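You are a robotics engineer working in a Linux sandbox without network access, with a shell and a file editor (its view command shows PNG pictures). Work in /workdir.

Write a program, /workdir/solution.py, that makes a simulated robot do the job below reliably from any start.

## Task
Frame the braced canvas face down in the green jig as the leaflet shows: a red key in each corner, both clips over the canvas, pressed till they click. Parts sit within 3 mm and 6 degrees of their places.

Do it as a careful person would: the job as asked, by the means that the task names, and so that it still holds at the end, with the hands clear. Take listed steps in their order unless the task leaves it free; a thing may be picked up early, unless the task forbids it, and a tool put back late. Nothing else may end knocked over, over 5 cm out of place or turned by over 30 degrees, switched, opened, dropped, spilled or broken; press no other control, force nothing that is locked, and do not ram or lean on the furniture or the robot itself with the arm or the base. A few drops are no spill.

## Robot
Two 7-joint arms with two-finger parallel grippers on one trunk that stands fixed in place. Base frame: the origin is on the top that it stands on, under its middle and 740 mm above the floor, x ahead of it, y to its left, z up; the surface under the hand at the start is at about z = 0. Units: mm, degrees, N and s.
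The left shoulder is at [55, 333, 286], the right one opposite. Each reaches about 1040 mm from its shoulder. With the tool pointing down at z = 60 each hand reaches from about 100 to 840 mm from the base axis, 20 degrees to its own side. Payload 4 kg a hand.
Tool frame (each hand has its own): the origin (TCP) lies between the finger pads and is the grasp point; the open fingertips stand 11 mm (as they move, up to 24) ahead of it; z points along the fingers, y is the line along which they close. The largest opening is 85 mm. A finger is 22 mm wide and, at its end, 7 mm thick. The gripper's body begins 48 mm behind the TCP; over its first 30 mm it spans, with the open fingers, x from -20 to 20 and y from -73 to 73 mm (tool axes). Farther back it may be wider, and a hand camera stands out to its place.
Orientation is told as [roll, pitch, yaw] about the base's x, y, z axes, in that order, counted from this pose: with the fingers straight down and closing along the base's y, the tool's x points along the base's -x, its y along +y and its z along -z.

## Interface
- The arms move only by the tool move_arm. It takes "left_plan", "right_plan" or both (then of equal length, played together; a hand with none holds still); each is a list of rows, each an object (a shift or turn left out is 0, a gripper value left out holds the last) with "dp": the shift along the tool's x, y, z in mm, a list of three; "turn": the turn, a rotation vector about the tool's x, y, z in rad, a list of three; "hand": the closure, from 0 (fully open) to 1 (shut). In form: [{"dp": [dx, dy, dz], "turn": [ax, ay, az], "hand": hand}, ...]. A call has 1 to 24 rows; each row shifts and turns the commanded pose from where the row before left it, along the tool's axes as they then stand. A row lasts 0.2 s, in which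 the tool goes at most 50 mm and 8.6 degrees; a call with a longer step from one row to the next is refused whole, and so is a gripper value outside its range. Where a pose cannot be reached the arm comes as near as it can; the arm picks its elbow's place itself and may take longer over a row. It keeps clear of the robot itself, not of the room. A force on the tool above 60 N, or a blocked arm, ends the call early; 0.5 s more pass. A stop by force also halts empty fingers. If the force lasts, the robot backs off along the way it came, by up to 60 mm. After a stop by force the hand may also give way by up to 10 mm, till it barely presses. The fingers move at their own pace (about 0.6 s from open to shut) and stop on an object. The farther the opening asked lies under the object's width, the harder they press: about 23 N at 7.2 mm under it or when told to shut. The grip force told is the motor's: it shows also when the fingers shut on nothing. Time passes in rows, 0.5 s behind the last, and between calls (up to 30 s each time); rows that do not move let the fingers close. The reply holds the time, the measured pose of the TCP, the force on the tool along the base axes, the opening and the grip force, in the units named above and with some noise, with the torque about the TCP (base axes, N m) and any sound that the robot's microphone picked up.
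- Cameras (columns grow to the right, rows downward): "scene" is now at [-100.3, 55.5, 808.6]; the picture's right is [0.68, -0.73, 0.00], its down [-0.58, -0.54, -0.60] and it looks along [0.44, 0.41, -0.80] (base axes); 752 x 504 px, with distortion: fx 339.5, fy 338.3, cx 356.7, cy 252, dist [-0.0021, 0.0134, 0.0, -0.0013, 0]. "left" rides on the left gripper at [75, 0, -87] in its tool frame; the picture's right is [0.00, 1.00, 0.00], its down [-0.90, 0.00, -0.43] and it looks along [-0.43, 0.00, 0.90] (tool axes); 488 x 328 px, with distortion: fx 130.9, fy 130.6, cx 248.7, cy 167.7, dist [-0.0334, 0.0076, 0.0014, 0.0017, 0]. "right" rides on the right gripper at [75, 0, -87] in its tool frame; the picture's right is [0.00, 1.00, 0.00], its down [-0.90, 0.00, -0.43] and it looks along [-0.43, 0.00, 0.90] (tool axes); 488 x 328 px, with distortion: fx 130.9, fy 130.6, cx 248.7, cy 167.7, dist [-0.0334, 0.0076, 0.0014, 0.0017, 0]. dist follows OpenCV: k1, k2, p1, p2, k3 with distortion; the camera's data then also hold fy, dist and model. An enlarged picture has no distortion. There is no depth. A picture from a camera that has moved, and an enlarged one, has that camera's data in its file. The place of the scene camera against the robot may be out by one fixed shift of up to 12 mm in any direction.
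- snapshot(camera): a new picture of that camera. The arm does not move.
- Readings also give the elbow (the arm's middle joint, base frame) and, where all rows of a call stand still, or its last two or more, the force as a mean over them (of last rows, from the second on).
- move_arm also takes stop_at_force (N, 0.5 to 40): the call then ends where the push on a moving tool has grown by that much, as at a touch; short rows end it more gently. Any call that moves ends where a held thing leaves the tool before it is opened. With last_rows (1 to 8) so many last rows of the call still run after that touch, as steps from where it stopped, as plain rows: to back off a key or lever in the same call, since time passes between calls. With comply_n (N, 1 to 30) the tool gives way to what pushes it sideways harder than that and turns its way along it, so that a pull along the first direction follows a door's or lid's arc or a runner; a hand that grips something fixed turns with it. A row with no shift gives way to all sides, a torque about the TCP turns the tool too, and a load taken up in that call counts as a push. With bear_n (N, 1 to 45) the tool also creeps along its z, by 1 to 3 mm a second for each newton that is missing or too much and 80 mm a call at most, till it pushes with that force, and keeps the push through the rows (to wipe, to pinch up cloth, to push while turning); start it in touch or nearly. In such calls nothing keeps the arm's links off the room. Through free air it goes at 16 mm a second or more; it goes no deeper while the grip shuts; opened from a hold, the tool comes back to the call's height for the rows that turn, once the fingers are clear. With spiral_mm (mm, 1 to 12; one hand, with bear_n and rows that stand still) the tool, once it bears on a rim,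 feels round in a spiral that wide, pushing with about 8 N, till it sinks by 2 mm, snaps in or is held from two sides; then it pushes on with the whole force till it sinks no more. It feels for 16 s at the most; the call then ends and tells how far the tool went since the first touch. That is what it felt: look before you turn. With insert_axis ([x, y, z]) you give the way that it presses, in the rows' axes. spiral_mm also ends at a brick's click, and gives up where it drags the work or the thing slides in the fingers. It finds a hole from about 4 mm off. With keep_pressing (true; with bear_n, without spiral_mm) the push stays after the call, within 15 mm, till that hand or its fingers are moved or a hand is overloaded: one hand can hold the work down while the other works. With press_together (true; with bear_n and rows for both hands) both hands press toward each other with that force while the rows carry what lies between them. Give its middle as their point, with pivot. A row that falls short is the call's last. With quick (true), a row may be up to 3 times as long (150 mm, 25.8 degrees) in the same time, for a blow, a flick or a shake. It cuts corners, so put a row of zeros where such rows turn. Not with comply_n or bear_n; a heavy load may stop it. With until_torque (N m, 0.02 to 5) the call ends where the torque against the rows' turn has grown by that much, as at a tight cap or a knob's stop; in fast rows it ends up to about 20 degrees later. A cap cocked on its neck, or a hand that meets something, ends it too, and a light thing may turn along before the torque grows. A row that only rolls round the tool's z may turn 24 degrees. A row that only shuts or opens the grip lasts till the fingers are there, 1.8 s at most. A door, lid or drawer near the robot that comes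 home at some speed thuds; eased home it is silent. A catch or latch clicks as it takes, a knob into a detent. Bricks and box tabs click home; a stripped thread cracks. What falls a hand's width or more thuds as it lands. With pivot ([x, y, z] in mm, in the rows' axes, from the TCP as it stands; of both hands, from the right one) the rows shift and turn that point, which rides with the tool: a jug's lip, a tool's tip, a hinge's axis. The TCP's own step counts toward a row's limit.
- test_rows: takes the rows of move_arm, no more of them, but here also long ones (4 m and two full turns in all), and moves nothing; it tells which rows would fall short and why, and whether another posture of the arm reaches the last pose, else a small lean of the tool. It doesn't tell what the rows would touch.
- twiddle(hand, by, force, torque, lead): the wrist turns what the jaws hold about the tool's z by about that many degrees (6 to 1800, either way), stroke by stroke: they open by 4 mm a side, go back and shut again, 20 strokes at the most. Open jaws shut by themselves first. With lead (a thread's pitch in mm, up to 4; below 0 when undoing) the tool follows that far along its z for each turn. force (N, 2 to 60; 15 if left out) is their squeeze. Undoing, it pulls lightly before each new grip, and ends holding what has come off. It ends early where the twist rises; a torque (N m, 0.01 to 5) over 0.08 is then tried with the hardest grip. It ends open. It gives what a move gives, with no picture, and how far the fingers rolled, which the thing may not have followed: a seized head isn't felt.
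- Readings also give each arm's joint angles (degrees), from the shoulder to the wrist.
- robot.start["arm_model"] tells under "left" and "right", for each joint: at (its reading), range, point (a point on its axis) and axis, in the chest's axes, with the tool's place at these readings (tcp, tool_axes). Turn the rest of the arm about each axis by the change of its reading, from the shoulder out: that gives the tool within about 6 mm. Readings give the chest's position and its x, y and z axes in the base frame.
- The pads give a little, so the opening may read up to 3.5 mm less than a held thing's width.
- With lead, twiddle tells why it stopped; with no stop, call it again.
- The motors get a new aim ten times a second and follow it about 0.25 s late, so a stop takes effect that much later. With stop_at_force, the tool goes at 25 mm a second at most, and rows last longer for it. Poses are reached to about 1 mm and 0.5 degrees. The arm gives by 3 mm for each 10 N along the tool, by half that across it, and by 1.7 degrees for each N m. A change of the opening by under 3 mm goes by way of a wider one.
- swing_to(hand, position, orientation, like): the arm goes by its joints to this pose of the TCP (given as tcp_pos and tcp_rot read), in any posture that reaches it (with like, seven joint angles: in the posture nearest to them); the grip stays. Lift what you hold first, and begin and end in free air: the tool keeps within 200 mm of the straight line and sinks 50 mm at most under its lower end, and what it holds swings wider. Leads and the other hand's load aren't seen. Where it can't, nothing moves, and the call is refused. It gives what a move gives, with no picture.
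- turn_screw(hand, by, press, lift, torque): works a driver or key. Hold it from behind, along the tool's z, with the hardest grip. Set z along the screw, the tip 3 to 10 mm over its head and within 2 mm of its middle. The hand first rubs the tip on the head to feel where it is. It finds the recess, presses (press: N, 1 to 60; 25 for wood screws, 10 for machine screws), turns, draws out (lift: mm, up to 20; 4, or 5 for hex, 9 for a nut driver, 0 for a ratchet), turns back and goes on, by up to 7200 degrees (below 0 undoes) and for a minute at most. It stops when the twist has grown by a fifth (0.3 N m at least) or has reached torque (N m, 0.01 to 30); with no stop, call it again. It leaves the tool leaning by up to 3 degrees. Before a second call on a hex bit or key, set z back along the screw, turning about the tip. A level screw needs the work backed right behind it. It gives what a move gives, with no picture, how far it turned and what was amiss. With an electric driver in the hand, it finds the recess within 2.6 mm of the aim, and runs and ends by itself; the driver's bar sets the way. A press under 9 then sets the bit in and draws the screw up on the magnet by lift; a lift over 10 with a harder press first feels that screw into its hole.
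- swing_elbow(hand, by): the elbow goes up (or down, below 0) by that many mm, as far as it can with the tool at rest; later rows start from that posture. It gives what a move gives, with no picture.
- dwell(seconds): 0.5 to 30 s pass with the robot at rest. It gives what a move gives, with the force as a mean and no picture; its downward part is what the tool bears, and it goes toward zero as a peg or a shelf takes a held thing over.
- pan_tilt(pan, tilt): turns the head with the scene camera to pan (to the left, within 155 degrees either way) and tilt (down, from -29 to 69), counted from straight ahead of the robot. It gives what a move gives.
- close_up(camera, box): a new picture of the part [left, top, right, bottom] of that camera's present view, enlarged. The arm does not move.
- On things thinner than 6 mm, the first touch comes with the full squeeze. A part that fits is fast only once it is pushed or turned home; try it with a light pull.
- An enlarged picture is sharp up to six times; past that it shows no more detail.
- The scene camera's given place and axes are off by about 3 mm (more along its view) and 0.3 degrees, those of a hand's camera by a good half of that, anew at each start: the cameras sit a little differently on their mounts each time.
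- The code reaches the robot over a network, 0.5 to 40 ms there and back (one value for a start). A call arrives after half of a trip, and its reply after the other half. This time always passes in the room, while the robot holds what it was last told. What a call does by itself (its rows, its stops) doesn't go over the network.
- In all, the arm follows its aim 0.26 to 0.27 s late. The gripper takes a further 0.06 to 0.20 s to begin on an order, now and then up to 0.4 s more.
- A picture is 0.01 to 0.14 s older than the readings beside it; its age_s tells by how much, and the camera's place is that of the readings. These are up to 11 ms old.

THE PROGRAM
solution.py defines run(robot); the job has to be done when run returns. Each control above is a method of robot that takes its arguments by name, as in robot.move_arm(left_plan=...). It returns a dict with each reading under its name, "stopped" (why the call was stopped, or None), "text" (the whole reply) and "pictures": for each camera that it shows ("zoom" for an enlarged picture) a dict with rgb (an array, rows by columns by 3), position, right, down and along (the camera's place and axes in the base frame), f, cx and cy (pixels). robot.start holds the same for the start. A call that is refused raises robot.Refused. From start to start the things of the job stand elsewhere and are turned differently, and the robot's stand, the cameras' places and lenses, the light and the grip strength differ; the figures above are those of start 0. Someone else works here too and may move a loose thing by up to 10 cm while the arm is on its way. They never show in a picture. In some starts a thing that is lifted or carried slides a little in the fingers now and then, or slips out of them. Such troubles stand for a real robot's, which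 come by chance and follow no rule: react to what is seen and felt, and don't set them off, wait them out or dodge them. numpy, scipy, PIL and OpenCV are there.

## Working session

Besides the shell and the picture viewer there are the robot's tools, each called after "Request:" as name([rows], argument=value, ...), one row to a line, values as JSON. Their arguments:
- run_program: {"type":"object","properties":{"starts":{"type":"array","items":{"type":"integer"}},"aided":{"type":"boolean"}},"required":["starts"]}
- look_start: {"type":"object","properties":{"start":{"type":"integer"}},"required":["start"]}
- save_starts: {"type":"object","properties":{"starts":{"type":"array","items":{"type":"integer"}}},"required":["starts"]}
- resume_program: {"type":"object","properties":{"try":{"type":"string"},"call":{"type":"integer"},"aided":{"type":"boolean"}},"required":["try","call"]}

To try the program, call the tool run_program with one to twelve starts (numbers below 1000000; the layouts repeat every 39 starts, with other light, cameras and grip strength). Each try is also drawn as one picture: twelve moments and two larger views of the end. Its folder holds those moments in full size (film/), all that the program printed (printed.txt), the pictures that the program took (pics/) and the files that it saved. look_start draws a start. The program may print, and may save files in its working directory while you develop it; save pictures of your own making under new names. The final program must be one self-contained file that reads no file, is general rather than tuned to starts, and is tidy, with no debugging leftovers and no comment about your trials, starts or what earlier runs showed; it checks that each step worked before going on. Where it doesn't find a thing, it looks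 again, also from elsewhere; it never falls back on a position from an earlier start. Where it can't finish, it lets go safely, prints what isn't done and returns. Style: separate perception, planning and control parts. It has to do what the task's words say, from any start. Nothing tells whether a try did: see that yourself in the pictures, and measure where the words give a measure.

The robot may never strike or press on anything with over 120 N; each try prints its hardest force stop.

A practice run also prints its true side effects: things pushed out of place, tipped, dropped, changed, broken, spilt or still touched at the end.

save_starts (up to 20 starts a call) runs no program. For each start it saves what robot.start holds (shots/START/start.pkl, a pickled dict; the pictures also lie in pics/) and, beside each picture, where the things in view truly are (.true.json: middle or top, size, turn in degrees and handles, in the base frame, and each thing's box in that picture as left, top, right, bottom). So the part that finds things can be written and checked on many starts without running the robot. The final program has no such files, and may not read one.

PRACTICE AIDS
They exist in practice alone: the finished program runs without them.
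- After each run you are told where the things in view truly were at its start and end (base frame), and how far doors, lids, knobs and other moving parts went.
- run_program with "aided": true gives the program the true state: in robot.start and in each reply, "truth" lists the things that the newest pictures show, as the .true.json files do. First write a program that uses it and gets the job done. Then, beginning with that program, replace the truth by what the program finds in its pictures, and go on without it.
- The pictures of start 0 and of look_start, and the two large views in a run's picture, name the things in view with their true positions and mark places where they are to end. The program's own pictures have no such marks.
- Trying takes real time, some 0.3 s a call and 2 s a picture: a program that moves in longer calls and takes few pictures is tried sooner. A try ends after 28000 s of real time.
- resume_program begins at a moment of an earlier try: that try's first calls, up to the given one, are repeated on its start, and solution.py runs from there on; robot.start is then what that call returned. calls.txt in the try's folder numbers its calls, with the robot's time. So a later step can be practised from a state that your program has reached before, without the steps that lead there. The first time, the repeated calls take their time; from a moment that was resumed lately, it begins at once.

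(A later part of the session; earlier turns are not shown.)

```bash
cd /workdir && cat src/35_world.py src/40_recognition.py src/50_kinematics.py
```

```text
# ======================================================================================
# Perception, part 3: what is known of the table
# ======================================================================================

TABLE_RIGHT = 680.0     # how far to the right of the jig its parts are sought
OWN_RIGHT = 440.0       # up to where nothing of other people's work lies
LOW_RIGHT = 610.0       # up to where nothing tall stands
WALL_DOUBT = 8.0
TOLERANCE = (2.6, 4 * DEG)      # how far from its place a part may sit
TABLE = Solid(prism(rectangle(-3000, 3000, -3000, 3000), -100, 0))


@dataclass(eq=False)
class Part:
    kind: str
    shape: Shape            # upright or toppled
    pose: np.ndarray
    place: int = None       # which of its kind's places it has been fitted to
    rough: bool = True      # not yet measured from near by
    wear: float = 0.0       # grows with each try at it, so that the others get their turn

    @property
    def toppled(self):
        return self.shape is not SHAPES[self.kind]

    @property
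    def astray(self):
        """Whether it is toppled or lies on something."""
        return self.toppled or self.pose[2, 3] > 1

    def solids(self):
        return self.shape.solids_at(self.pose)


class World:
    """The jig's frame has x to the right and y toward the leaflet; the walls are square to it."""

    def __init__(self):
        self.jig = self.leaflet = None
        self.left = self.front = self.back = None
        self.parts = []         # those that lie somewhere

    def loose(self, kind):
        return [part for part in self.parts if part.kind == kind and part.place is None]

    def fitted(self, *kinds):
        return [part for part in self.parts if part.kind in kinds and part.place is not None]

    def missing(self, kind):
        return len(PLACES[kind]) - len(self.loose(kind)) - len(self.fitted(kind))

    def open_places(self, kind):
        return sorted(set(range(len(PLACES[kind]))) - {part.place for part in self.fitted(kind)})

    def next_kind(self):
        return next(filter(self.open_places, PLACES), None)

    def nominal(self, kind, place):
        return self.jig @ PLACES[kind][place]

    def in_place(self, part, place):
        distance, angle = part.shape.gap_between(part.pose, self.nominal(part.kind, place))
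        return distance < TOLERANCE[0] and angle < TOLERANCE[1] and not part.toppled

    def has_twin(self, kind, pose):
        """Whether a part of the kind is known to lie there already."""
        return any(norm(part.pose[:2, 3] - pose[:2, 3]) < 14 for part in self.parts if part.kind == kind)

    def carriers(self, kind, place):
        """The mouldings that a part rests on in its place."""
        point = place_of(self.nominal(kind, place))
        mouldings = self.fitted("long moulding", "short moulding")
        return sorted(mouldings, key=lambda part: part.solids()[0].distance(point))[:CARRIERS.get(kind, 0)]

    def seat(self, kind, place):
        """A place, moved along with the mouldings that it is on."""
        pose = self.nominal(kind, place)
        moves = [inverse(pose) @ part.pose @ inverse(self.nominal(part.kind, part.place)) @ pose
                 for part in self.carriers(kind, place)] or [np.eye(4)]
        x, y, yaw = np.mean([(move[0, 3], move[1, 3], yaw_of(move)) for move in moves], 0)
        return pose @ flat(x, y, 0, yaw)

    def things(self, without=None, near=None, within=np.inf):
        """The solids of the jig and the parts; with `near`, of those about that point."""
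        bodies = [(JIG, self.jig)] + [(part.shape, part.pose) for part in self.parts if part is not without]
        solids = [solid for shape, pose in bodies for solid in shape.solids_at(pose)]
        return [solid for solid in solids if near is None or solid.distance(near) < within]

    def has_room(self, shape, pose):
        """Whether a part could lie at the pose, given where the other things are."""
        core = apply(pose, shape.skin * [0.7, 0.5, 0] + 3 * UP)
        return all(body.distance(core).min() > 0 for body in self.things() + self.leaflet_solids())

    def settled(self, shape, pose):
        """How a part comes to rest on the table and the things if it is let down over the pose."""
        level = levelled(pose, 0)
        points = shape.skin * np.r_[1 - 2.5 / np.abs(shape.skin[:, :2]).max(0), 1]
        lifts = np.max([solid.top(apply(level, points)) for solid in self.things()], 0) - points[:, 2]
        if lifts.max() < 0.1:
            return level
        # The lowest plane that lifts each point enough: its height, and its slopes split by their sign.
        terms = np.c_[np.ones(len(points)), points[:, :2], -points[:, :2]]
        plane = linprog([1] + [1.5] * 4, -terms, -lifts, bounds=[(0, None)] + [(0, 0.5)] * 4).x
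        along_x, along_y = np.arctan(plane[1:3] - plane[3:])
        return level @ rigid(plane[0] * UP, (along_y, -along_x, 0))

    def leaflet_solids(self):
        return [] if self.leaflet is None else STANDING_LEAFLET.solids_at(self.leaflet)

    def furniture(self):
        """The walls, the leaflet, and room for other people's work and leaflets on the right."""
        def box(x0, x1, y0, y1, height):
            return Solid(prism(rectangle(x0, x1, y0, y1), -100, height)).moved(self.jig)
        far = 3000
        right = max([LOW_RIGHT] + [(inverse(self.jig) @ part.pose)[0, 3] + 110 for part in self.parts])
        return self.leaflet_solids() + [box(-far, self.left + WALL_DOUBT, -far, far, far),
                                        box(-far, far, self.back - WALL_DOUBT, far, far),
                                        box(right, far, self.front, self.back, 160),
                                        box(right, far, 60, self.back, 280)]

    def height(self):
        """How high the jig and the parts stand."""
        return max([FRAME_TOP] + [part.shape.corners_at(part.pose)[:, 2].max() for part in self.parts])

    def table_points(self, spacing=16.0):
        x, y = np.meshgrid(np.arange(self.left + spacing, TABLE_RIGHT, spacing),
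                           np.arange(self.front + spacing, self.back, spacing))
        return apply(self.jig, np.c_[x.ravel(), y.ravel(), np.zeros(x.size)])

    def thickest(self, points, radius):
        """Which of the points make up the largest crowd; those beside the jig count most."""
        weights = np.exp(-norm((apply(inverse(self.jig), points) - (-100, -40, 0)) / (620, 300, 1)) ** 4)
        crowd = cdist(points[::len(points) // 300 + 1], points) < radius
        return crowd[np.argmax(crowd @ weights)]

    def move_all(self, change):
        """Moves what was seen so far by a level change of pose."""
        self.jig, self.leaflet = change @ self.jig, change @ self.leaflet
        for part in self.parts:
            part.pose = change @ part.pose

    def chart_over(self, points, margin, cell):
        local = apply(inverse(self.jig), points)[:, :2]
        low = np.maximum(local.min(0) - margin, (self.left, self.front))
        return Chart(self.jig, low, np.minimum(local.max(0) + margin, (TABLE_RIGHT, self.back)), cell)


# ======================================================================================
# Perception, part 4: finding the room and the parts in pictures
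# ======================================================================================

GOOD_FIT = 0.5      # how well a thing's edges have to agree with the pictures
FAIR_FIT = 0.34     # and how well those of each of its details
LEDGES = (BOARD_TOP, BOARD_TOP + LIP_HEIGHT + CLOTH, BOARD_TOP + BLOCK_HEIGHT, FRAME_TOP)     # where a part may land

# The table's borders: direction from the jig, the stretch in which each is sought, and how far along it.
BORDERS = (("left", np.pi, 480, 800, (-350, 300)), ("back", np.pi / 2, 380, 600, (-580, 800)),
           ("front", -np.pi / 2, 200, 700, (-600, 600)))


def guess_jig(view):
    """What looks most like the jig in a wide view of the head camera, its y axis pointing away from the robot."""
    (_, pose), = Chart(np.eye(4), (-100, -700), (900, 900), 4).matches(JIG, [view], 1)
    return pose if pose[:3, 1] @ place_of(pose) > 0 else pose @ flat(0, 0, 0, np.pi)


def find_jig(guess, views):
    """The jig's pose; its height tells by how much that of the camera is out."""
    fit = locate(JIG, guess, views, 10, 4 * DEG, height=12) if views else None
    return fit.pose if fit and fit.score > GOOD_FIT else None


def find_leaflet(jig, view):
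    """The leaflet, which stands behind the jig."""
    fit = locate(STANDING_LEAFLET, jig @ flat(0, 190), [view], 160, 20 * DEG)
    return fit.pose if fit.score > GOOD_FIT else None


def find_border(jig, views, heading, nearest, farthest, along):
    """How far from the jig, in a direction, the table ends at a wall or an edge; None if that is not in sight."""
    chart = Chart(jig @ flat(0, 0, 0, heading - np.pi / 2), (along[0], nearest), (along[1], farthest), 4)
    edges = chart.edges(views, "any", 0, 1.0)
    seen = edges != 0
    strength = (-edges.real * seen).sum(1) / (seen.sum(1) + 20)
    return nearest + 4 * int(strength.argmax()) if strength.max() > 0.15 else None


def candidates(world, kind, views, points, fallen):
    """(shape, pose), the likeliest first, where the views suggest a part that is not known yet.

    A part that may have fallen is also sought toppled, and on top of the other things.
    """
    upright, found = SHAPES[kind], []
    cell, most, sag = (1.5, 40, 4) if upright.small else (3, 10, 14)
    layers = [(world.chart_over(points, upright.radius + 20, cell), 0.0)]
    if fallen:
        layers += [(world.chart_over(JIG.corners_at(world.jig), 2 * upright.radius, cell), z) for z in LEDGES]
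    for shape, (chart, z) in itertools.product(LIES[kind] if fallen else [upright], layers):
        for score, pose in chart.matches(shape, views, 8 if z else 40, z):
            rests = [pose] * (z == 0) + ([world.settled(shape, pose)] if fallen and score > 0.28 else [])
            found += [(score, shape, rest) for rest in rests
                      if score > 0.28 and abs(rest[2, 3] - z) < sag and (rest is pose or rest[2, 3] > 0)
                      and world.has_room(shape, rest) and not world.has_twin(kind, rest)]
    return [(shape, pose) for _, shape, pose in sorted(found, key=lambda option: -option[0])[:most]]


def fit_near(shape, pose, views, others, reach):
    """The best fit near a pose. A part that lies level keeps its height, whatever the camera's may be out by."""
    tilted = pose[2, 2] < np.cos(0.5 * DEG)
    fit = locate(shape, pose, views, reach, shape.period / 2 if shape.small else reach / shape.radius, others,
                 height=0 if shape.small else 2, tilt=0.06 * tilted)
    return fit if tilted else replace(fit, pose=levelled(fit.pose, pose[2, 3]))


def suggested(shape, pose, views, others):
    """The fit of a candidate, if the views make a closer look at it worth while."""
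    if shape.small:
        fit = refine(shape, pose, views, others, reach=4)
        return fit if fit.score > 0.3 and has_colour(fit, views) else None
    fit = fit_near(shape, pose, views, others, 16)
    return fit if fit.score > 0.45 and min(fit.detail_scores, default=1) > 0.25 else None


def is_sound(fit, whole=False):
    """Whether a fit bears out a part's details: nearly all of them, or else those that are in sight."""
    enough = len(fit.detail_scores) >= min(len(fit.shape.details), 3) if whole else len(fit.points) > 12
    return enough and fit.score > GOOD_FIT and min(fit.detail_scores, default=1) > FAIR_FIT


def recognise(shapes, pose, views, others=(), reach=8.0, whole=True):
    """The fit of a part near the pose, if the views show one. The first of the shapes is the likeliest."""
    fits = [fit_near(shape, pose, views, others, reach) for shape in shapes if views]
    fit = max(fits, key=lambda fit: fit.score + 0.03 * (fit.shape is shapes[0]), default=None)
    return fit if fit and is_sound(fit, whole) else None


def colour_at(points, views):
    colours = np.vstack([np.zeros((0, 3))] + [view.colours(points)[view.sees(points)] for view in views])
    return np.median(colours, 0) + 4 if len(colours) else None


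def has_colour(fit, views):
    """Whether a small part is of its colour, judged against what lies around it."""
    if fit.shape.cue == "any":
        return True
    body = colour_at(apply(fit.pose, prism(circle(2.5, corners=6), 1, 6)), views)
    ground = colour_at(apply(fit.pose, at_height(circle(fit.shape.radius + 12, corners=16), 0)), views)
    if body is None or ground is None:
        return False
    return is_red(body) if fit.shape.cue == "red" else body[0] < 1.25 * body[1] and body.sum() < 0.85 * ground.sum()


def is_red(colours):
    """Red, or pink with glare; not gold, brown or grey."""
    r, g, b = np.moveaxis(colours, -1, 0)
    return r - g > np.maximum(0.13 * r, 3 * (g - b))


def shows_key(seat, views):
    """Whether there is red in both pockets of a key's place, and none about them."""
    def red_share(outline):
        points = apply(seat, at_height(outline, KEY_HEIGHT))
        red = np.hstack([[]] + [is_red(view.colours(points)[view.sees(points)]) for view in views])
        return red.mean() if len(red) > len(points) / 3 else np.nan
    wings = [red_share(circle(2, x, corners=12)) for x in (-6, 6)]
    return all(share > 0.5 for share in wings) and red_share(circle(1) * (15, 10)) < 0.12


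def fit_in_hand(load, tool, views):
    """Where a held part is; it may have slid down between the pads."""
    shape, pose = load.part.shape, tool @ load.in_tool
    twists = in_axes(tool, ALL_MOVES)
    slack = (0.7, 0.4, 1.0, 0.01, 0.01, 0.3 if shape is SHAPES["clip"] else 0.01)
    fits = [refine(shape, shifted(pose, -slide * UP), views, (), twists, slack, reach=9) for slide in (0, 5, 8, 11)]
    return max(fits, key=lambda fit: fit.score + 0.07 * (fit is fits[0]))


# ======================================================================================
# Planning, part 1: the arms' kinematics and bodies
# ======================================================================================

TOOL_DOWN = np.diag([-1.0, 1.0, -1.0, 1.0])     # fingers straight down, closing along y
TURN_WEIGHT = 300.0                             # mm that count as much as one radian

# Balls that cover an arm: the joint whose frame carries it (7 is the tool), its place, its radius.
ARM_BALLS = np.array(
    [(1, 0, y, z, 50) for y, z in ((-40, 0), (40, 0), (-28, 70), (28, 70))] + [(1, 0, 0, 140, 56)]
    + [(2, 0, 0, z, 52) for z in (0, 70)] + [(2, 0, y, 140, 48) for y in (-22, 22)]
    + [(3, 0, y, 0, 50) for y in (-32, 32)]
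    + [(3, 0, 0, 70, 58), (3, 0, 0, 140, 46), (4, 0, 0, 0, 42), (4, 0, 0, 55, 46)]
    + [(5, 0, y, 0, 42) for y in (-22, 22)] + [(5, 0, 0, 55, 48), (6, 0, 0, 0, 42)]
    + [(7, 0, 0, -160, 46), (7, 55, 0, -155, 36), (7, 0, 0, -110, 46), (7, 72, 0, -100, 32)]
    + [(7, 0, y, -62, 36) for y in (-38, 0, 38)], float)
SHOULDER, ELBOW, FOREARM, HAND, PALM = 2, 9, 11, 19, 23     # where these end or begin among the balls
CAMERA_MOUNT = camera_pose({"position": (75, 0, -87), "right": (0, 1, 0),
                            "down": (-0.9024, 0, -0.431), "along": (-0.431, 0, 0.9024)})

# What carries the head: a drum, a plate and a pole; and all that with the head itself.
STAND = Balls.joined([Balls.along((0, 0, 10), (0, 0, 50), 54), Balls.along((18, 0, 95), (-110, 0, 95), 42),
                      Balls.along((0, 0, 100), (-130, 0, 660), 24)])
MAST = Balls.joined([STAND, Balls([(-145, 0, 780)], 110)])


def tool_pose(position, roll_pitch_yaw):
    """The pose that a reading of the robot tells."""
    return rigid(position, Rotation.from_euler("xyz", roll_pitch_yaw, degrees=True).as_rotvec()) @ TOOL_DOWN


def roll_pitch_yaw(pose):
    return Rotation.from_matrix((pose @ TOOL_DOWN)[:3, :3]).as_euler("xyz", degrees=True).tolist()


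def spins(axis, angles):
    """A stack of rotations about y (axis 1) or z (axis 2)."""
    i, j = (2, 0) if axis == 1 else (0, 1)
    turns = np.zeros((len(angles), 3, 3))
    turns[:, axis, axis] = 1
    turns[:, i, i] = turns[:, j, j] = np.cos(angles)
    turns[:, j, i] = np.sin(angles)
    turns[:, i, j] = -turns[:, j, i]
    return turns


class Chain:
    """One arm. With all joints at zero it stands upright, its axes along z and y in turn."""

    def __init__(self, model, chest):
        pose, points, axes = rigid(chest), [], []
        for axis, point, reading in zip(unit(np.array(model["axis"])), np.array(model["point"]), model["at"]):
            points.append(apply(pose, point))
            axes.append(pose[:3, :3] @ axis)
            pose = pose @ rigid(point, -reading * DEG * axis) @ rigid(-point)
        self.points = np.vstack(points + [apply(pose, model["tcp"])])
        self.signs = np.round(np.sum(axes, 1))
        self.tool_axes = np.round(pose[:3, :3] @ np.transpose(model["tool_axes"]))
        self.low, self.high = np.transpose(model["range"]) * DEG
        self.shoulder = np.r_[self.points[0, :2], self.points[1, 2]]
        self.upper, self.fore, self.hand = np.diff(self.points[[1, 3, 5, 7], 2])

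    def frames(self, postures):
        """The poses of the seven joints and of the tool, for each posture."""
        postures = np.atleast_2d(postures) * self.signs
        frames = np.tile(np.eye(4), (len(postures), 8, 1, 1))
        turn, place = np.eye(3), self.points[0]
        for j in range(7):
            turn = turn @ spins(2 - j % 2, postures[:, j])
            frames[:, j, :3, :3], frames[:, j, :3, 3] = turn, place
            place = place + turn @ (self.points[j + 1] - self.points[j])
        frames[:, 7, :3, :3], frames[:, 7, :3, 3] = turn @ self.tool_axes, place
        return frames

    def tools(self, postures):
        return self.frames(postures)[:, 7]

    def settle(self, postures, poses, rounds=4):
        """The nearest postures that give the tool poses, and how far each one misses."""
        for last in range(rounds, -1, -1):
            frames = self.frames(postures)
            tools = frames[:, 7]
            turn = Rotation.from_matrix(poses[..., :3, :3] @ tools[:, :3, :3].transpose(0, 2, 1))
            miss = np.c_[poses[..., :3, 3] - tools[:, :3, 3], TURN_WEIGHT * turn.as_rotvec()]
            if not last:
                return postures, norm(miss)
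            axes = np.stack([frames[:, j, :3, 2 - j % 2] * self.signs[j] for j in range(7)], 1)
            levers = tools[:, None, :3, 3] - frames[:, :7, :3, 3]
            rates = np.concatenate([np.cross(axes, levers), TURN_WEIGHT * axes], 2)
            gain = np.linalg.solve(rates.transpose(0, 2, 1) @ rates + 4 * np.eye(6), miss[..., None])
            postures = postures + (rates @ gain)[..., 0].clip(-0.4, 0.4)

    def within_range(self, postures, margin=2 * DEG):
        return np.all((postures > self.low + margin) & (postures < self.high - margin), -1)

    def postures(self, pose, rolls=np.arange(-75, 76, 15) * DEG):
        """Postures that give the tool pose, for several rolls of the upper arm."""
        wrist = place_of(pose) - self.hand * pose[:3, 2] - self.shoulder
        cosine = (wrist @ wrist - self.upper ** 2 - self.fore ** 2) / (2 * self.upper * self.fore)
        if not np.cos(self.high[3]) < cosine < 0.995:
            return np.zeros((0, 7))
        out = self.fore * np.sqrt(1 - cosine ** 2)
        rolls = rolls[np.abs(out * np.sin(rolls)) < 0.95 * norm(wrist[:2])]
        aside = out * np.sin(rolls)
        ahead = np.sqrt(wrist[:2] @ wrist[:2] - aside ** 2)
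        arm = [np.arctan2(wrist[1], wrist[0]) - np.arctan2(aside, ahead),
               np.arctan2(ahead, wrist[2]) - np.arctan2(out * np.cos(rolls), self.upper + self.fore * cosine),
               rolls, np.full(len(rolls), np.arccos(cosine))]
        forearm = spins(2, arm[0]) @ spins(1, arm[1]) @ spins(2, arm[2]) @ spins(1, arm[3])
        rest = forearm.transpose(0, 2, 1) @ pose[:3, :3] @ self.tool_axes.T
        guesses = np.column_stack(arm + [np.arctan2(rest[:, 1, 2], rest[:, 0, 2]), np.arccos(rest[:, 2, 2].clip(-1, 1)),
                                         np.arctan2(rest[:, 2, 1], -rest[:, 2, 0])])
        postures, miss = self.settle(guesses * self.signs, pose, 3)
        postures = wrap(postures)
        return postures[(miss < 1) & self.within_range(postures)]

    def balls(self, postures, in_tool=np.zeros((0, 4))):
        """Centres (posture, ball, 3) and radii of the arm's balls and of further ones that the tool carries."""
        table = np.vstack([ARM_BALLS, np.c_[np.full(len(in_tool), 7), in_tool]])
        frames = self.frames(postures)[:, table[:, 0].astype(int)]
        return np.einsum("nbij,bj->nbi", frames[..., :3, :3], table[:, 1:4]) + frames[..., :3, 3], table[:, 4]

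    def column(self):
        """The part of the arm that stays in place."""
        return Balls.along(self.shoulder * [1, 1, 0], self.shoulder - [0, 0, 40], 50)

    def body(self, posture, opening=FULL_OPENING, with_hand=True):
        centres, radii = self.balls(posture, finger_balls(opening))
        end = None if with_hand else HAND
        return Balls.joined([Balls(centres[0, :end], radii[:end]), self.column()])


def finger_balls(opening):
    inner = opening / 2
    return np.array([(0, s * y, z, radius) for s in (-1, 1) for y, z, radius in
                     ((inner + 12, -25, 25), (inner + 6, fingertip(opening) - 13, 14))])
```

```bash
cd /workdir && cat src/60_planning.py
```

```text
# ======================================================================================
# Planning, part 2: free postures, and routes between them
# ======================================================================================

HOVER = 75.0            # how high over the table a part's underside is carried
LOOSE_HEIGHT = MOULDING_HEIGHT + PIN_HEIGHT
LINK_SLACK, HAND_SLACK = 20.0, 6.0
SIGHT_LINE = unit(np.array([0, -0.2, 1]))      # in a hand camera's axes: clear of the fingers


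@dataclass
class Load:
    """A part in the fingers."""
    part: Part
    grasp: "Grasp"
    in_tool: np.ndarray     # the part's pose in the tool frame, as last measured
    goal: "Goal"
    tries: int = 2          # how often it may still be offered to a place before it has to be taken anew


class Space:
    """The room that one arm has, with its fingers at an opening and with what they hold."""

    def __init__(self, world, chain, other_arm, opening=50.0, load=None):
        self.chain, self.load = chain, load
        self.furniture = world.furniture()
        self.bodies = Balls.joined([MAST, other_arm])
        self.floor = world.height() + 8
        self.jig = Solid(prism(rectangle(*np.outer(BOARD_HALF, (-1, 1)).ravel()), 0, self.floor)).moved(world.jig)
        self.in_tool = finger_balls(opening)
        if load:
            points = np.vstack([solid.points(30) for solid in load.part.shape.solids_at(load.in_tool)])
            self.in_tool = np.vstack([self.in_tool, np.c_[points, np.zeros(len(points))]])

    def clearance(self, postures, at_work=False):
        """How much room each posture has to spare; at work, the fingers may go down among the things."""
        centres, radii = self.chain.balls(postures, self.in_tool)
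        room = np.min([body.distance(centres) for body in self.furniture + [self.bodies]], 0)
        room[:, FOREARM:] = np.minimum(room[:, FOREARM:], self.chain.column().distance(centres[:, FOREARM:]))
        upper_arm = norm(centres[:, HAND:, None] - centres[:, None, :ELBOW]) - radii[:ELBOW]
        room[:, HAND:] = np.minimum(room[:, HAND:], upper_arm.min(2))
        room -= np.where(np.arange(len(radii)) < HAND, LINK_SLACK, HAND_SLACK)
        if at_work:
            behind = centres[:, :PALM]
            room[:, :PALM] = np.min([room[:, :PALM], behind[..., 2] - LOOSE_HEIGHT, self.jig.distance(behind)], 0)
        else:
            room = np.minimum(room, centres[..., 2] - self.floor)
        return (room - radii)[:, SHOULDER:].min(1)

    def strain(self, postures, room):
        """A cost for being cramped, near a joint's limit or stretched out."""
        to_limit = np.minimum(postures - self.chain.low, self.chain.high - postures).min(1)
        return (np.maximum(1 - room / 25, 0) + np.maximum(1 - to_limit / (10 * DEG), 0)
                + 2 * np.maximum(1 - postures[:, 3] / (35 * DEG), 0) + 0.4 * np.abs(postures[:, [2, 4]]).max(1))

    def stances(self, pose, lift=0.0):
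        """Free postures `lift` above a tool pose, from which the tool can go straight down to it; their costs."""
        above = self.chain.postures(shifted(pose, lift * UP)) if pose[2, 2] < -0.4 else np.zeros((0, 7))
        if not len(above):
            return above, np.zeros(0)
        down, miss = self.chain.settle(above, pose)
        room = np.minimum(self.clearance(above, True), self.clearance(down, True))
        good = (room > 0) & (miss < 1) & self.chain.within_range(down, 3 * DEG)
        return above[good], np.maximum(self.strain(above, room), self.strain(down, room))[good]

    def upright(self, tools):
        """Where the top of the load, or the back of the empty hand, points."""
        return tools[:, :3, :3] @ (self.load.in_tool[:3, 2] if self.load else -UP)

    def passable(self, start, end, gently):
        """Whether the joints can go evenly from one posture to the other; gently is level and low."""
        path = np.linspace(start, end, int(np.abs(end - start).max() / (2.5 * DEG)) + 3)
        tools = self.chain.tools(path)
        places = tools[:, :3, 3]
        chord = places[-1] - places[0]
        share = ((places - places[0]) @ chord / max(chord @ chord, 1)).clip(0, 1)
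        heights, lean = places[:, 2], np.arccos(self.upright(tools)[:, 2].clip(-1, 1))
        if norm(places - places[0] - share[:, None] * chord).max() > 160 or heights.min() < min(heights[[0, -1]]) - 35:
            return False
        if gently and (heights.max() > max(heights[[0, -1]]) + 30 or lean.max() > max(lean[[0, -1]]) + 12 * DEG):
            return False
        room = self.clearance(path)
        leaving = [room[i] + 0.15 * norm(places - places[i]) for i in (0, -1)]
        return np.all(room > np.minimum(np.min(leaving, 0), 0) - 3)

    def waypoints(self, start, end, count, gently, random):
        """Free postures scattered about the way between two others, many of them upright."""
        share, spread = random.uniform(0.05, 0.95, (count, 1)), random.uniform(0, 0.8, (count, 1)) ** 2
        scattered = start + share * (end - start) + spread * random.normal(size=(count, 7))
        tools = self.chain.tools(scattered)
        up = self.upright(tools)
        righting = unit(np.cross(up, UP)) * np.arccos(up[:, 2:].clip(-1, 1))
        tools[:, :3, :3] = Rotation.from_rotvec(righting).as_matrix() @ tools[:, :3, :3]
        heights = self.chain.tools(np.array([start, end]))[:, 2, 3]
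        tools[:, 2, 3] = np.interp(share[:, 0], (0, 1), heights) + (20 if gently else 350) * random.uniform(size=count) ** 3
        postures, miss = self.chain.settle(scattered, tools, 6)
        postures = np.vstack([postures[miss < 30], scattered[:0 if gently else count // 2]])
        return postures[self.chain.within_range(postures, 4 * DEG) & (self.clearance(postures) > 0)]

    def route(self, start, end, random, detour=False):
        """The postures to swing through, the last of them `end`; None if there is no way."""
        for gently, count in ((bool(self.load), 120), (bool(self.load), 300), (False, 300)):
            if not detour and self.passable(start, end, gently):
                return [end]
            nodes = np.vstack([start, end, self.waypoints(start, end, count, gently, random)])
            lengths, free = cdist(nodes, nodes, "chebyshev") + 0.1 * cdist(nodes, nodes) + 0.3, set()
            lengths[0, 1] = lengths[1, 0] = np.inf
            for _ in range(500):
                _, onward = dijkstra(lengths, indices=1, return_predecessors=True)
                if onward[0] < 0:
                    break
                way = [0]
                while way[-1] != 1:
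                    way.append(onward[way[-1]])
                for leg in set(zip(way, way[1:])) - free:
                    if self.passable(*nodes[list(leg)], gently):
                        free.add(leg)
                    else:
                        lengths[leg] = lengths[leg[::-1]] = np.inf
                if free.issuperset(zip(way, way[1:])):
                    return list(nodes[way[1:]])
        return None


def travel(starts, ends):
    """The cost of going from each of some postures to each of some others."""
    return 0.4 * cdist(np.atleast_2d(starts), np.atleast_2d(ends), "chebyshev")


def resting_posture(world, chain, other_chain):
    """Upright, with the hand high up and turned away from the other arm as far as the walls allow."""
    outward = -np.sign(chain.shoulder[1])
    postures = np.array([(outward * swing, -8, 0, 62, 0, 100, 0) for swing in (40, 25, 10, -5, -20, -35, -50)]) * DEG
    room = Space(world, chain, other_chain.column()).clearance(postures)
    return postures[np.argmax(np.minimum(room, 30))]


# ======================================================================================
# Planning, part 3: grasps, transfers and places to look from
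# ======================================================================================

@dataclass
class Grip:
    """How a shape is taken."""
    lows: tuple         # heights of the fingertips over the part's underside, the best first
    top: float          # up to where the pads touch it
    ways: list          # (turn of the hand against the part in degrees, width between the pads, cost)
    offsets: list       # (along the pads, cost)


def either_way(*offsets):
    return [(0, 0)] + [(sign * offset, cost) for offset, cost in offsets for sign in (-1, 1)]


def across(width, cost=0.0):
    return [(yaw, width, cost) for yaw in (0, 180)]


def lengthwise(width, cost=0.0):
    return [(yaw, width, cost) for yaw in (-90, 90)]


MOULDING_GRIP = Grip((9.5, BOARD_TOP + 3), MOULDING_HEIGHT, across(MOULDING_WIDTH), either_way((22, 0.8), (44, 2.3)))
KNOB = 2 * CLIP_RADIUS
TO_CAMERA = [(-4, 0), (2, 1)]       # offsets that keep the pads off the table when a part is turned up
GRIPS = {
    SHAPES["long moulding"]: MOULDING_GRIP,
    SHAPES["short moulding"]: MOULDING_GRIP,
    SHAPES["canvas"]: Grip((5.0,), CANVAS_HEIGHT, lengthwise(BRACE_WIDTH), either_way((15, 0.5))),
    SHAPES["key"]: Grip((4.8, 10), KEY_HEIGHT, lengthwise(2 * KEY[0]) + across(2 * KEY[1], 2.5), either_way((6, 4))),
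    KEY_ON_SIDE: Grip((3.0,), 2 * KEY[1], across(2 * KEY[0]) + lengthwise(KEY_HEIGHT, 1), TO_CAMERA),
    KEY_ON_END: Grip((3.0,), 2 * KEY[0], across(2 * KEY[1]) + lengthwise(KEY_HEIGHT, 1), TO_CAMERA),
    SHAPES["clip"]: Grip((5.5,), CLIP_HEIGHT, [(yaw - 90, KNOB, abs(yaw) / 120) for yaw in range(-150, 181, 30)],
                         either_way((6, 4))),
    CLIP_ON_TOP: Grip((3.0,), CLIP_HEIGHT, across(KNOB), TO_CAMERA),
    **{shape: Grip((3.0,), KNOB, across(KNOB), either_way((8.5, 0), (11, 1))) for shape in CLIPS_ON_SIDE}}
LEANS = (0, 12, -12, 24, -24, 36, -36, 48, 60)      # above 0 the camera is on the upper side
RIGHTING = 72 * DEG     # how far a toppled part is turned; it falls the rest of the way
FINGER_MARGIN = 2.5
RELEASE_PLAY = 8.0      # how much wider than the part the fingers open to let go of it


@dataclass(eq=False)
class Grasp:
    tool: np.ndarray    # the tool's pose in the part's frame
    width: float        # of the part between the pads; 0 if the closed fingers only press on it
    opening: float      # on the way down
    cost: float


@dataclass(eq=False)
class Goal:
    pose: np.ndarray
    place: int = None   # None for a free spot on the table


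@dataclass
class Transfer:
    cost: float
    side: str
    part: Part
    grasp: Grasp
    posture: np.ndarray     # hovering over the part
    goal: Goal


def pads_over(turned, opening, low, top):
    """The tool pose whose pads reach down to `low`, with what they cover below `top` about the z axis."""
    x, z = np.meshgrid(np.linspace(-PAD_HALF_WIDTH, PAD_HALF_WIDTH, 23), fingertip(opening) - np.arange(PAD_LENGTH))
    pad = apply(turned, np.c_[x.ravel(), np.zeros(x.size), z.ravel()])
    rise = low - pad[:, 2].min()
    x, y, _ = pad[pad[:, 2] + rise <= top].mean(0)
    return shifted(turned, (-x, -y, rise))


def leaning(yaw, lean):
    """The hand, turned about the vertical and leaning about its closing line, in degrees."""
    return flat(0, 0, 0, yaw * DEG) @ TOOL_DOWN @ rigid(turn=(0, lean * DEG, 0))


@lru_cache(maxsize=None)
def grasps(shape):
    """All grasps of a shape, the best first."""
    grip, found = GRIPS[shape], []
    for (yaw, width, way_cost), (offset, offset_cost), low, lean in itertools.product(
            grip.ways, grip.offsets, grip.lows, LEANS):
        tool = shifted(pads_over(leaning(yaw, lean), width, low, grip.top), offset * flat(0, 0, 0, yaw * DEG)[:3, 0])
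        cost = way_cost + offset_cost + (abs(lean) / 15) ** 1.5 + (low - grip.lows[0]) / 2
        found += [Grasp(tool, width, width + 18, cost), Grasp(tool, width, width + 9, cost + 0.5)]
    return sorted(found, key=lambda grasp: grasp.cost)


@lru_cache(maxsize=None)
def touches(shape):
    """Ways to set the closed fingers on top of a shape, a little above it; beside the pin, if it has one."""
    height = GRIPS[shape].top + FINGER_MARGIN + 0.5
    spots = (-25, 25) if shape is SHAPES["long moulding"] else (0,)
    found = [Grasp(shifted(pads_over(leaning(yaw, lean), 0, height, height + 0.5), (x, 0, 0)), 0, 0, abs(lean) / 12)
             for x, yaw, lean in itertools.product(spots, range(0, 360, 30), LEANS)]
    return sorted(found, key=lambda grasp: grasp.cost)


@lru_cache(maxsize=None)
def gripper_skin(opening):
    return np.vstack([solid.points(5) for solid in gripper_solids(opening)])


def finger_room(tool, opening, solids):
    """The least distance from the gripper to the solids."""
    points = apply(tool, gripper_skin(opening))
    points = points[points[:, 2] < tool[2, 3] + 40]
    return min([solid.distance(points).min(initial=np.inf) for solid in solids], default=np.inf)


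def held_pose(part, grasp, tool):
    """A part's pose in the tool frame once the pads have squared it up and centred it."""
    x, _, z = apply(inverse(tool), place_of(part.pose))
    pose = inverse(grasp.tool)
    pose[[0, 2], 3] = x, z
    return pose


def lift_from(pose):
    return max(HOVER - pose[2, 3], 45.0)


class Planner:
    """Chooses what an arm is to do. While one arm works, the other is at rest."""

    def __init__(self, world, chains):
        self.world, self.chains = world, chains
        self.random = np.random.default_rng(0)

    def other_chain(self, side):
        return next(chain for name, chain in self.chains.items() if name != side)

    def rest(self, side):
        return resting_posture(self.world, self.chains[side], self.other_chain(side))

    def space(self, side):
        other = self.other_chain(side)
        return Space(self.world, self.chains[side], other.body(resting_posture(self.world, other, self.chains[side])))

    def targets(self, part):
        """Where a part is wanted: in an open place or, if it is toppled, turned up just over the table."""
        turns = part.shape.like_turns
        if not part.toppled:
            return [Goal(self.world.seat(part.kind, place) @ turn, place)
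                    for place in self.world.open_places(part.kind) for turn in turns]
        tilt = rigid(turn=(0, -RIGHTING, 0))
        tilt = shifted(tilt, (14 - part.shape.corners_at(tilt)[:, 2].min()) * UP)
        spots = np.unique(self.free_spots(part, 45)[:, :2, 3], axis=0)
        costs = [np.abs(norm(spots - chain.shoulder[:2]) - 560) + 0.3 * norm(spots - self.world.jig[:2, 3])
                 for chain in self.chains.values()]
        return [Goal(flat(*spots[i], 0, yaw * DEG) @ tilt @ turn)
                for cost in costs for i in np.argsort(cost)[:6:5] for yaw in range(0, 360, 45) for turn in turns]

    def fingers_fit(self, part, pose, tool, opening):
        """Whether the open fingers would have room around the part, if it lay at the pose."""
        solids = self.world.things(part, place_of(pose @ tool), 110) + part.shape.solids_at(pose) + [TABLE]
        return finger_room(pose @ tool, opening, solids) > FINGER_MARGIN

    def stances(self, space, part, pose, tool, opening):
        postures, costs = space.stances(pose @ tool, lift_from(pose))
        fit = len(postures) and self.fingers_fit(part, pose, tool, opening)
        return (postures, costs) if fit else (postures[:0], costs[:0])

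    def deliveries(self, space, part, grasp, goals):
        """(goal, postures over it, their costs) for the goals that a part can be brought to in a grasp."""
        options = []
        for goal in goals:
            sinks = POCKET_DEPTH * (part.kind == "key" and goal.place is not None)      # further than the fingers go
            options.append((goal, *self.stances(space, part, shifted(goal.pose, sinks * UP), grasp.tool,
                                                grasp.width + RELEASE_PLAY)))
        return [option for option in options if len(option[1])]

    def direct(self, parts, goals, starts, choices, limit=np.inf):
        """The cheapest way to take one of the parts to one of the goals, in one of the grasps to choose from.

        `starts` holds, for each arm that may do it, its posture and the cost of calling on it.
        """
        best, spaces = None, {side: self.space(side) for side in starts}
        for grasp, side in itertools.product(choices, starts) if goals else ():
            if grasp.cost > min(limit, best.grasp.cost + 1.2 if best else np.inf):
                break
            posture, first_cost = starts[side]
            picks = [(part, *self.stances(spaces[side], part, part.pose, grasp.tool, grasp.opening)) for part in parts]
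            picks = [pick for pick in picks if len(pick[1])]
            puts = self.deliveries(spaces[side], picks[0][0], grasp, goals) if picks else []
            for (part, hovers, costs), (goal, overs, put_costs) in itertools.product(picks, puts):
                totals = (first_cost + grasp.cost + part.wear + costs + travel(posture, hovers)[0]
                          + (travel(hovers, overs) + put_costs).min(1))
                if best is None or totals.min() < best.cost:
                    best = Transfer(totals.min(), side, part, grasp, hovers[totals.argmin()], goal)
        return best

    def room_for(self, part, poses, outline):
        """For each of some poses of a part at one height, the room between an outline of it and all else."""
        world = self.world
        outlines = (outline * [1, 1, 0] + 3 * UP) @ poses[:, :3, :3].transpose(0, 2, 1) + poses[:, None, :3, 3]
        things = [solid for solid in world.things(part) if solid.corners[:, 2].max() > poses[0, 2, 3] + 1]
        room = [body.distance(outlines) for body in things + world.furniture() + self.fixtures()]
        return np.min(room + [apply(inverse(world.jig), outlines)[..., 1] - world.front - 20], 0).min(1)

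    def free_spots(self, part, room=12):
        """Poses on the table with room around them for the part and the fingers."""
        world = self.world
        spots = itertools.product(np.arange(world.left + 100, OWN_RIGHT - part.shape.radius, 40),
                                  np.arange(world.front + 80, world.back - 100, 40),
                                  np.arange(0, part.shape.period, np.pi / 4))
        poses = np.array([world.jig @ flat(x, y, 0, yaw) for x, y, yaw in spots])
        fingers = at_height(circle(grasps(part.shape)[0].opening / 2 + 12, corners=8), 0)
        outline = np.vstack([solid.points(25) for solid in part.shape.solids] + [fingers])
        return poses[self.room_for(part, poses, outline) > room]

    def drag_goals(self, part):
        """Spots that a part can be drawn to without touching anything, and at which it can be taken."""
        spaces = [self.space(side) for side in self.chains]
        for reach in (15, 30, 55, 90)[0 if part.shape.small else 1:]:
            found = []
            for shift in at_height(circle(reach, corners=16), 0):
                way = np.array([shifted(part.pose, share * shift) for share in np.linspace(0, 1, 7)])
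                room = self.room_for(part, way, part.shape.skin)
                if room.min() > min(room[0], 4) - 0.5 and room[-1] > reach / 4 and any(
                        len(self.stances(space, part, way[-1], grasp.tool, grasp.opening + 5)[0])
                        for grasp in grasps(part.shape)[:40] for space in spaces):
                    found.append((room[-1], Goal(way[-1])))
            if found:
                return [goal for _, goal in sorted(found, key=lambda option: -option[0])[:2]]
        return []

    def finishers(self, part, targets, count=4):
        """The best (grasp, side) in which a part can be brought to one of its targets."""
        spaces = {side: self.space(side) for side in self.chains}
        return list(itertools.islice(((grasp, side) for grasp, side in itertools.product(grasps(part.shape), spaces)
                                      if self.deliveries(spaces[side], part, grasp, targets)), count))

    def staging_goals(self, part, first, finishers, count=8):
        """Free spots in reach of the first arm at which the part can be taken in a finishing grasp."""
        spaces = {side: self.space(side) for side in self.chains}

        def awkwardness(pose):
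            sides = {first, finishers[0][1]}
            return (max(abs(norm(pose[:2, 3] - self.chains[side].shoulder[:2]) - 460) for side in sides)
                    + 0.15 * norm(place_of(pose) - place_of(self.world.jig)))
        spots = sorted(self.free_spots(part), key=awkwardness)[:200]
        good = (Goal(pose) for pose in spots if any(
            len(self.stances(spaces[side], part, pose, grasp.tool, grasp.opening)[0]) for grasp, side in finishers))
        return list(itertools.islice(good, count))

    def transfer(self, parts, starts):
        """What to do next with one of some like parts: take it to a target or to a handier spot, or draw it free."""
        def cheapest(options):
            return min(filter(None, options), key=lambda option: option.cost, default=None)

        targets, choices = self.targets(parts[0]), grasps(parts[0].shape)
        finishers = self.finishers(parts[0], targets)
        if not finishers:
            return None
        return (self.direct(parts, targets, starts, choices, max(4.0, finishers[-1][0].cost + 0.1))
                or cheapest(self.direct([part], self.staging_goals(part, side, finishers), {side: start}, choices)
                            for part, (side, start) in itertools.product(parts, starts.items()))
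                or self.direct(parts, targets, starts, choices)
                or cheapest(self.direct([part], self.drag_goals(part), starts, touches(part.shape)) for part in parts))

    def goals_for(self, side, load):
        """Lists of goals for a held part, the most wanted first."""
        part = load.part
        targets = self.targets(part)
        if load.goal:
            yield [goal for goal in [load.goal] if load.tries or goal.place is None]
            yield targets if load.tries else []
        finishers = self.finishers(part, targets)
        yield self.staging_goals(part, side, finishers, 20) if finishers else []
        yield [Goal(pose) for pose in self.random.permutation(self.free_spots(part))[:150]]

    def delivery(self, side, load, posture):
        """Where to bring a held part, and the posture over that goal; None if there is nowhere."""
        for goals in self.goals_for(side, load):
            options = [(cost, goal, over)
                       for goal, overs, costs in self.deliveries(self.space(side), load.part, load.grasp, goals)
                       for over, cost in zip(overs, costs + travel(posture, overs)[0])]
            if options:
                return min(options, key=lambda option: option[0])[1:]
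        return None

    def fixtures(self):
        return self.world.leaflet_solids() + [STAND] + [chain.column() for chain in self.chains.values()]

    def lookouts(self, side, points, distance, posture):
        """(cost, posture, yaw) from which a hand's camera looks at the points, the cheapest first."""
        space, points, found = self.space(side), np.atleast_2d(points), []
        for yaw, lean in itertools.product(range(-180, 180, 30), (0, 20, -20, -35)):
            tool = leaning(yaw, lean)
            tool = shifted(tool, points.mean(0) - apply(tool @ CAMERA_MOUNT, distance * SIGHT_LINE))
            postures, costs = space.stances(tool)
            free = space.clearance(postures) > 0 if len(postures) else []
            if any(free):
                costs = costs[free] + travel(posture, postures[free])[0]
                best, eye = postures[free][costs.argmin()], place_of(tool @ CAMERA_MOUNT)
                bodies = self.fixtures() + [space.bodies, space.chain.body(best, with_hand=False)]
                hidden = np.any([body.hides(points + 5 * UP, eye) for body in bodies], 0).mean()
                found += [(costs.min() + abs(lean) / 30 + 8 * hidden, best, yaw * DEG)] if hidden < 0.8 else []
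        return sorted(found, key=lambda lookout: lookout[0])
```

```bash
cd /workdir && cat src/70_control.py src/75_eyes.py
```

```text
# ======================================================================================
# Control, part 1: the arms
# ======================================================================================

ROWS_PER_CALL = 24
ROW_TURN = 7 * DEG


class Blocked(Trouble):
    """The arm met something that it should not have."""


class NoWay(Trouble):
    """There is no way to a posture, or the robot would not go it."""


class Rig:
    """The robot, with its latest readings."""

    def __init__(self, robot):
        self.robot = robot
        self.reading = robot.start
        self.arms = [Arm(self, side) for side in ("left", "right")]

    def call(self, control, **arguments):
        try:
            reply = getattr(self.robot, control)(**arguments)
        except self.robot.Refused as refusal:
            raise NoWay(f"{control} was refused: {refusal}") from None
        if "left_tcp_pos" in reply:
            self.reading = reply
        return reply

    def arm(self, side):
        return next(arm for arm in self.arms if arm.side == side)

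    def other(self, arm):
        return self.arms[arm is self.arms[0]]


class Arm:
    """Moves one arm, and keeps track of the pose that it was last told to hold."""

    def __init__(self, rig, side):
        self.rig, self.side = rig, side
        self.chain = Chain(rig.reading["arm_model"][side], rig.reading["chest position"])
        self.aim = self.pose
        self.load = None
        self.heard_click = False

    def read(self, name):
        return self.rig.reading[f"{self.side}_{name}"]

    @property
    def pose(self):
        return tool_pose(self.read("tcp_pos"), self.read("tcp_rot"))

    @property
    def posture(self):
        return np.array(self.read("joint angles")) * DEG

    @property
    def opening(self):
        return float(np.clip(self.read("grip_width"), 0, FULL_OPENING))

    def body(self, with_hand=True):
        return self.chain.body(self.posture, self.opening, with_hand)

    def holds(self):
        return self.opening > 5

    def tool_for(self, pose):
        """The tool pose that gives the held part this pose."""
        return pose @ inverse(self.load.in_tool)

    def swing(self, posture, pose=None):
        """Goes by the joints, which also ends more exactly than rows do."""
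        pose = self.chain.tools(posture)[0] if pose is None else pose
        reply = self.rig.call("swing_to", hand=self.side, position=place_of(pose).tolist(),
                              orientation=roll_pitch_yaw(pose), like=(posture / DEG).tolist())
        self.aim = self.pose if reply["stopped"] else pose
        if reply["stopped"]:
            raise Blocked(reply["stopped"])

    def follow(self, route):
        for posture in route:
            self.swing(posture)

    def trim(self, pose):
        """Goes the last few millimetres to a pose as exactly as the arm can."""
        for _ in range(2):
            self.swing(self.chain.settle(self.posture[None], pose)[0][0], pose)
            distance, angle = gap_between(self.pose, pose)
            if distance < 0.6 and angle < 0.3 * DEG:
                break

    def play(self, rows, **options):
        reply = self.rig.call("move_arm", **{f"{self.side}_plan": rows}, **options)
        self.heard_click |= bool(re.search(r"heard:.*(snap|click)", reply["text"]))
        return reply["stopped"]

    def line(self, pose, step=20.0, touch=None, rest=1, **options):
        """Goes straight to the pose, or till it pushes with `touch` newtons; tells whether it touched."""
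        start, change = self.aim, inverse(self.aim) @ pose
        shift, turn = place_of(change), turn_of(change)
        count = int(np.ceil(max(norm(shift) / step, norm(turn) / ROW_TURN, 1)))
        rows = [{"dp": (shift @ rigid(turn=turn * i / count)[:3, :3] / count).tolist(), "turn": (turn / count).tolist()}
                for i in range(count)] + [{}] * rest
        options.update({"stop_at_force": touch} if touch else {})
        for first in range(0, len(rows), ROWS_PER_CALL):
            stopped = self.play(rows[first:first + ROWS_PER_CALL], **options)
            if stopped and "as much as was asked" in stopped:
                share = apply(inverse(start), place_of(self.pose)) @ shift / max(shift @ shift, 1e-6)
                self.aim = start @ rigid(share * shift, np.clip(share, 0, 1) * turn)
                return True
            if stopped:
                self.aim = self.pose
                raise Blocked(stopped)
        self.aim = pose
        return False

    def spiral(self, force, width):
        """Bears straight down and feels round in a spiral till the tool sinks."""
        stopped = self.play([{}], bear_n=force, spiral_mm=width, insert_axis=(-UP @ self.aim[:3, :3]).tolist())
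        self.aim = self.pose
        if stopped and not self.holds():
            raise Blocked(stopped)

    def rise(self, by, step=15.0):
        self.line(shifted(self.aim, by * UP), step)

    def open_to(self, width):
        if abs(self.opening - width) > 1.5:
            self.play([{"hand": float(np.clip(1 - width / FULL_OPENING, 0, 1))}])

    def grip(self):
        self.play([{"hand": 1.0}, {}])
        return self.opening


# ======================================================================================
# Control, part 2: the cameras
# ======================================================================================

SCAN_DETAIL = 1.0       # pixels per mm when searching


class Camera:
    """Takes enlarged pictures, which have no distortion."""

    fewest = 1      # how many points of the table a picture has to be of use for

    def __init__(self, rig, world, name):
        self.rig, self.world, self.name = rig, world, name
        self.lens = rig.robot.start["pictures"][name]
        self.size = np.array(np.shape(self.lens["rgb"])[1::-1])
        self.correction = np.eye(4)

    def outlook(self):
        """What the camera would show now, without taking a picture."""
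        return View(self.lens, self.pose(), self.robot_in_view() + self.world.leaflet_solids())

    def zoom(self, centre=(0, 0), times=1.0):
        half = (self.size - 0.02) / (2 * np.clip(times, 1, 6))
        centre = np.clip(centre, half + 0.005, self.size - half - 0.005)
        reply = self.rig.call("close_up", camera=self.name, box=np.r_[centre - half, centre + half].tolist())
        picture = reply["pictures"]["zoom"]
        self.note(camera_pose(picture))
        return View(picture, self.pose(), self.outlook().occluders)

    def look(self, spots):
        """Pictures, as large as can be, of those of the round spots (point, radius) that are in sight."""
        outlook, views = self.outlook(), []
        for point, radius in spots:
            ring = at_height(circle(radius, corners=12), 0)
            core = point + np.vstack([0.6 * ring, 0.2 * ring])
            if outlook.sees(core, 3).mean() > 0.15 and not any(view.contains(view.project(core)).all() for view in views):
                pixels = outlook.project(point + ring)
                views.append(self.zoom((pixels.min(0) + pixels.max(0)) / 2, (self.size / np.ptp(pixels, axis=0)).min()))
        return views

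    def look_at(self, shape, pose, margin=0.0, middle=False):
        spots = shape.details + [((0, 0, 20), 45)] * (middle and not shape.small)
        return self.look([(apply(pose, point), radius + margin) for point, radius in spots])

    def scan(self, points):
        """Pictures that cover those of the points which the camera sees well, and which points these are."""
        outlook, views = self.outlook(), []
        pixels, times = outlook.project(points), SCAN_DETAIL / outlook.pixels_per_mm(points)
        seen = outlook.sees(points, 4) & (times < 6) & (unit(outlook.eye - points)[:, 2] > 0.5)
        pending = np.flatnonzero(seen)
        while len(pending):
            reach = 0.46 * self.size / np.maximum(times[pending], 1)[:, None]
            first = pixels[pending[np.argmax(norm(pixels[pending] - pixels[pending].mean(0)))]]
            centres = np.all(np.abs(pixels[pending] - first) <= reach, 1)
            inside = np.all(np.abs(pixels[pending[centres], None] - pixels[pending]) <= reach[centres, None], 2)
            best = inside.sum(1).argmax()
            if inside[best].sum() >= self.fewest:
                views.append(self.zoom(pixels[pending[centres][best]], times[pending[centres][best]]))
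            else:
                seen[pending[inside[best]]] = False
            pending = pending[~inside[best]]
        return views, seen


class HeadCamera(Camera):
    PAN_AXIS = np.array([-160.0, 0.0])
    fewest = 6

    def __init__(self, rig, world):
        super().__init__(rig, world, "scene")
        self.told = camera_pose(self.lens)

    def pose(self):
        return self.correction @ self.told

    def note(self, told):
        self.told = told

    def robot_in_view(self):
        return [Balls.joined([arm.body() for arm in self.rig.arms] + [STAND])]

    def turn(self, pan, tilt):
        """Turns the head, and gives its whole view from there."""
        self.rig.call("pan_tilt", pan=float(np.clip(pan, -150, 150)), tilt=float(np.clip(tilt, 20, 68.5)))
        return self.zoom()

    def face(self, point):
        x, y = point[:2] - self.PAN_AXIS
        return self.turn(np.arctan2(y, x) / DEG, np.arctan2(self.told[2, 3] - point[2], np.hypot(x, y) - 70) / DEG)


class HandCamera(Camera):
    def __init__(self, rig, world, arm):
        super().__init__(rig, world, arm.side)
        self.arm = arm
        self.offsets = []               # of the place that pictures tell from the one the readings give
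        self.told = None
        self.calibrated = False

    def pose(self):
        if self.told and self.told[0] is self.rig.reading:
            return shifted(self.told[1], -np.median(self.offsets, 0)) @ self.correction
        return self.arm.pose @ CAMERA_MOUNT @ self.correction

    def note(self, told):
        if not self.told or self.told[0] is not self.rig.reading:
            self.offsets.append(place_of(told) - place_of(self.arm.pose @ CAMERA_MOUNT))
        self.told = self.rig.reading, told

    def robot_in_view(self):
        solids = [solid.grown(1.0).moved(self.arm.pose) for solid in gripper_solids(round(self.arm.opening))]
        return solids + [Balls.joined([self.arm.body(False), self.rig.other(self.arm).body(), MAST])]
```

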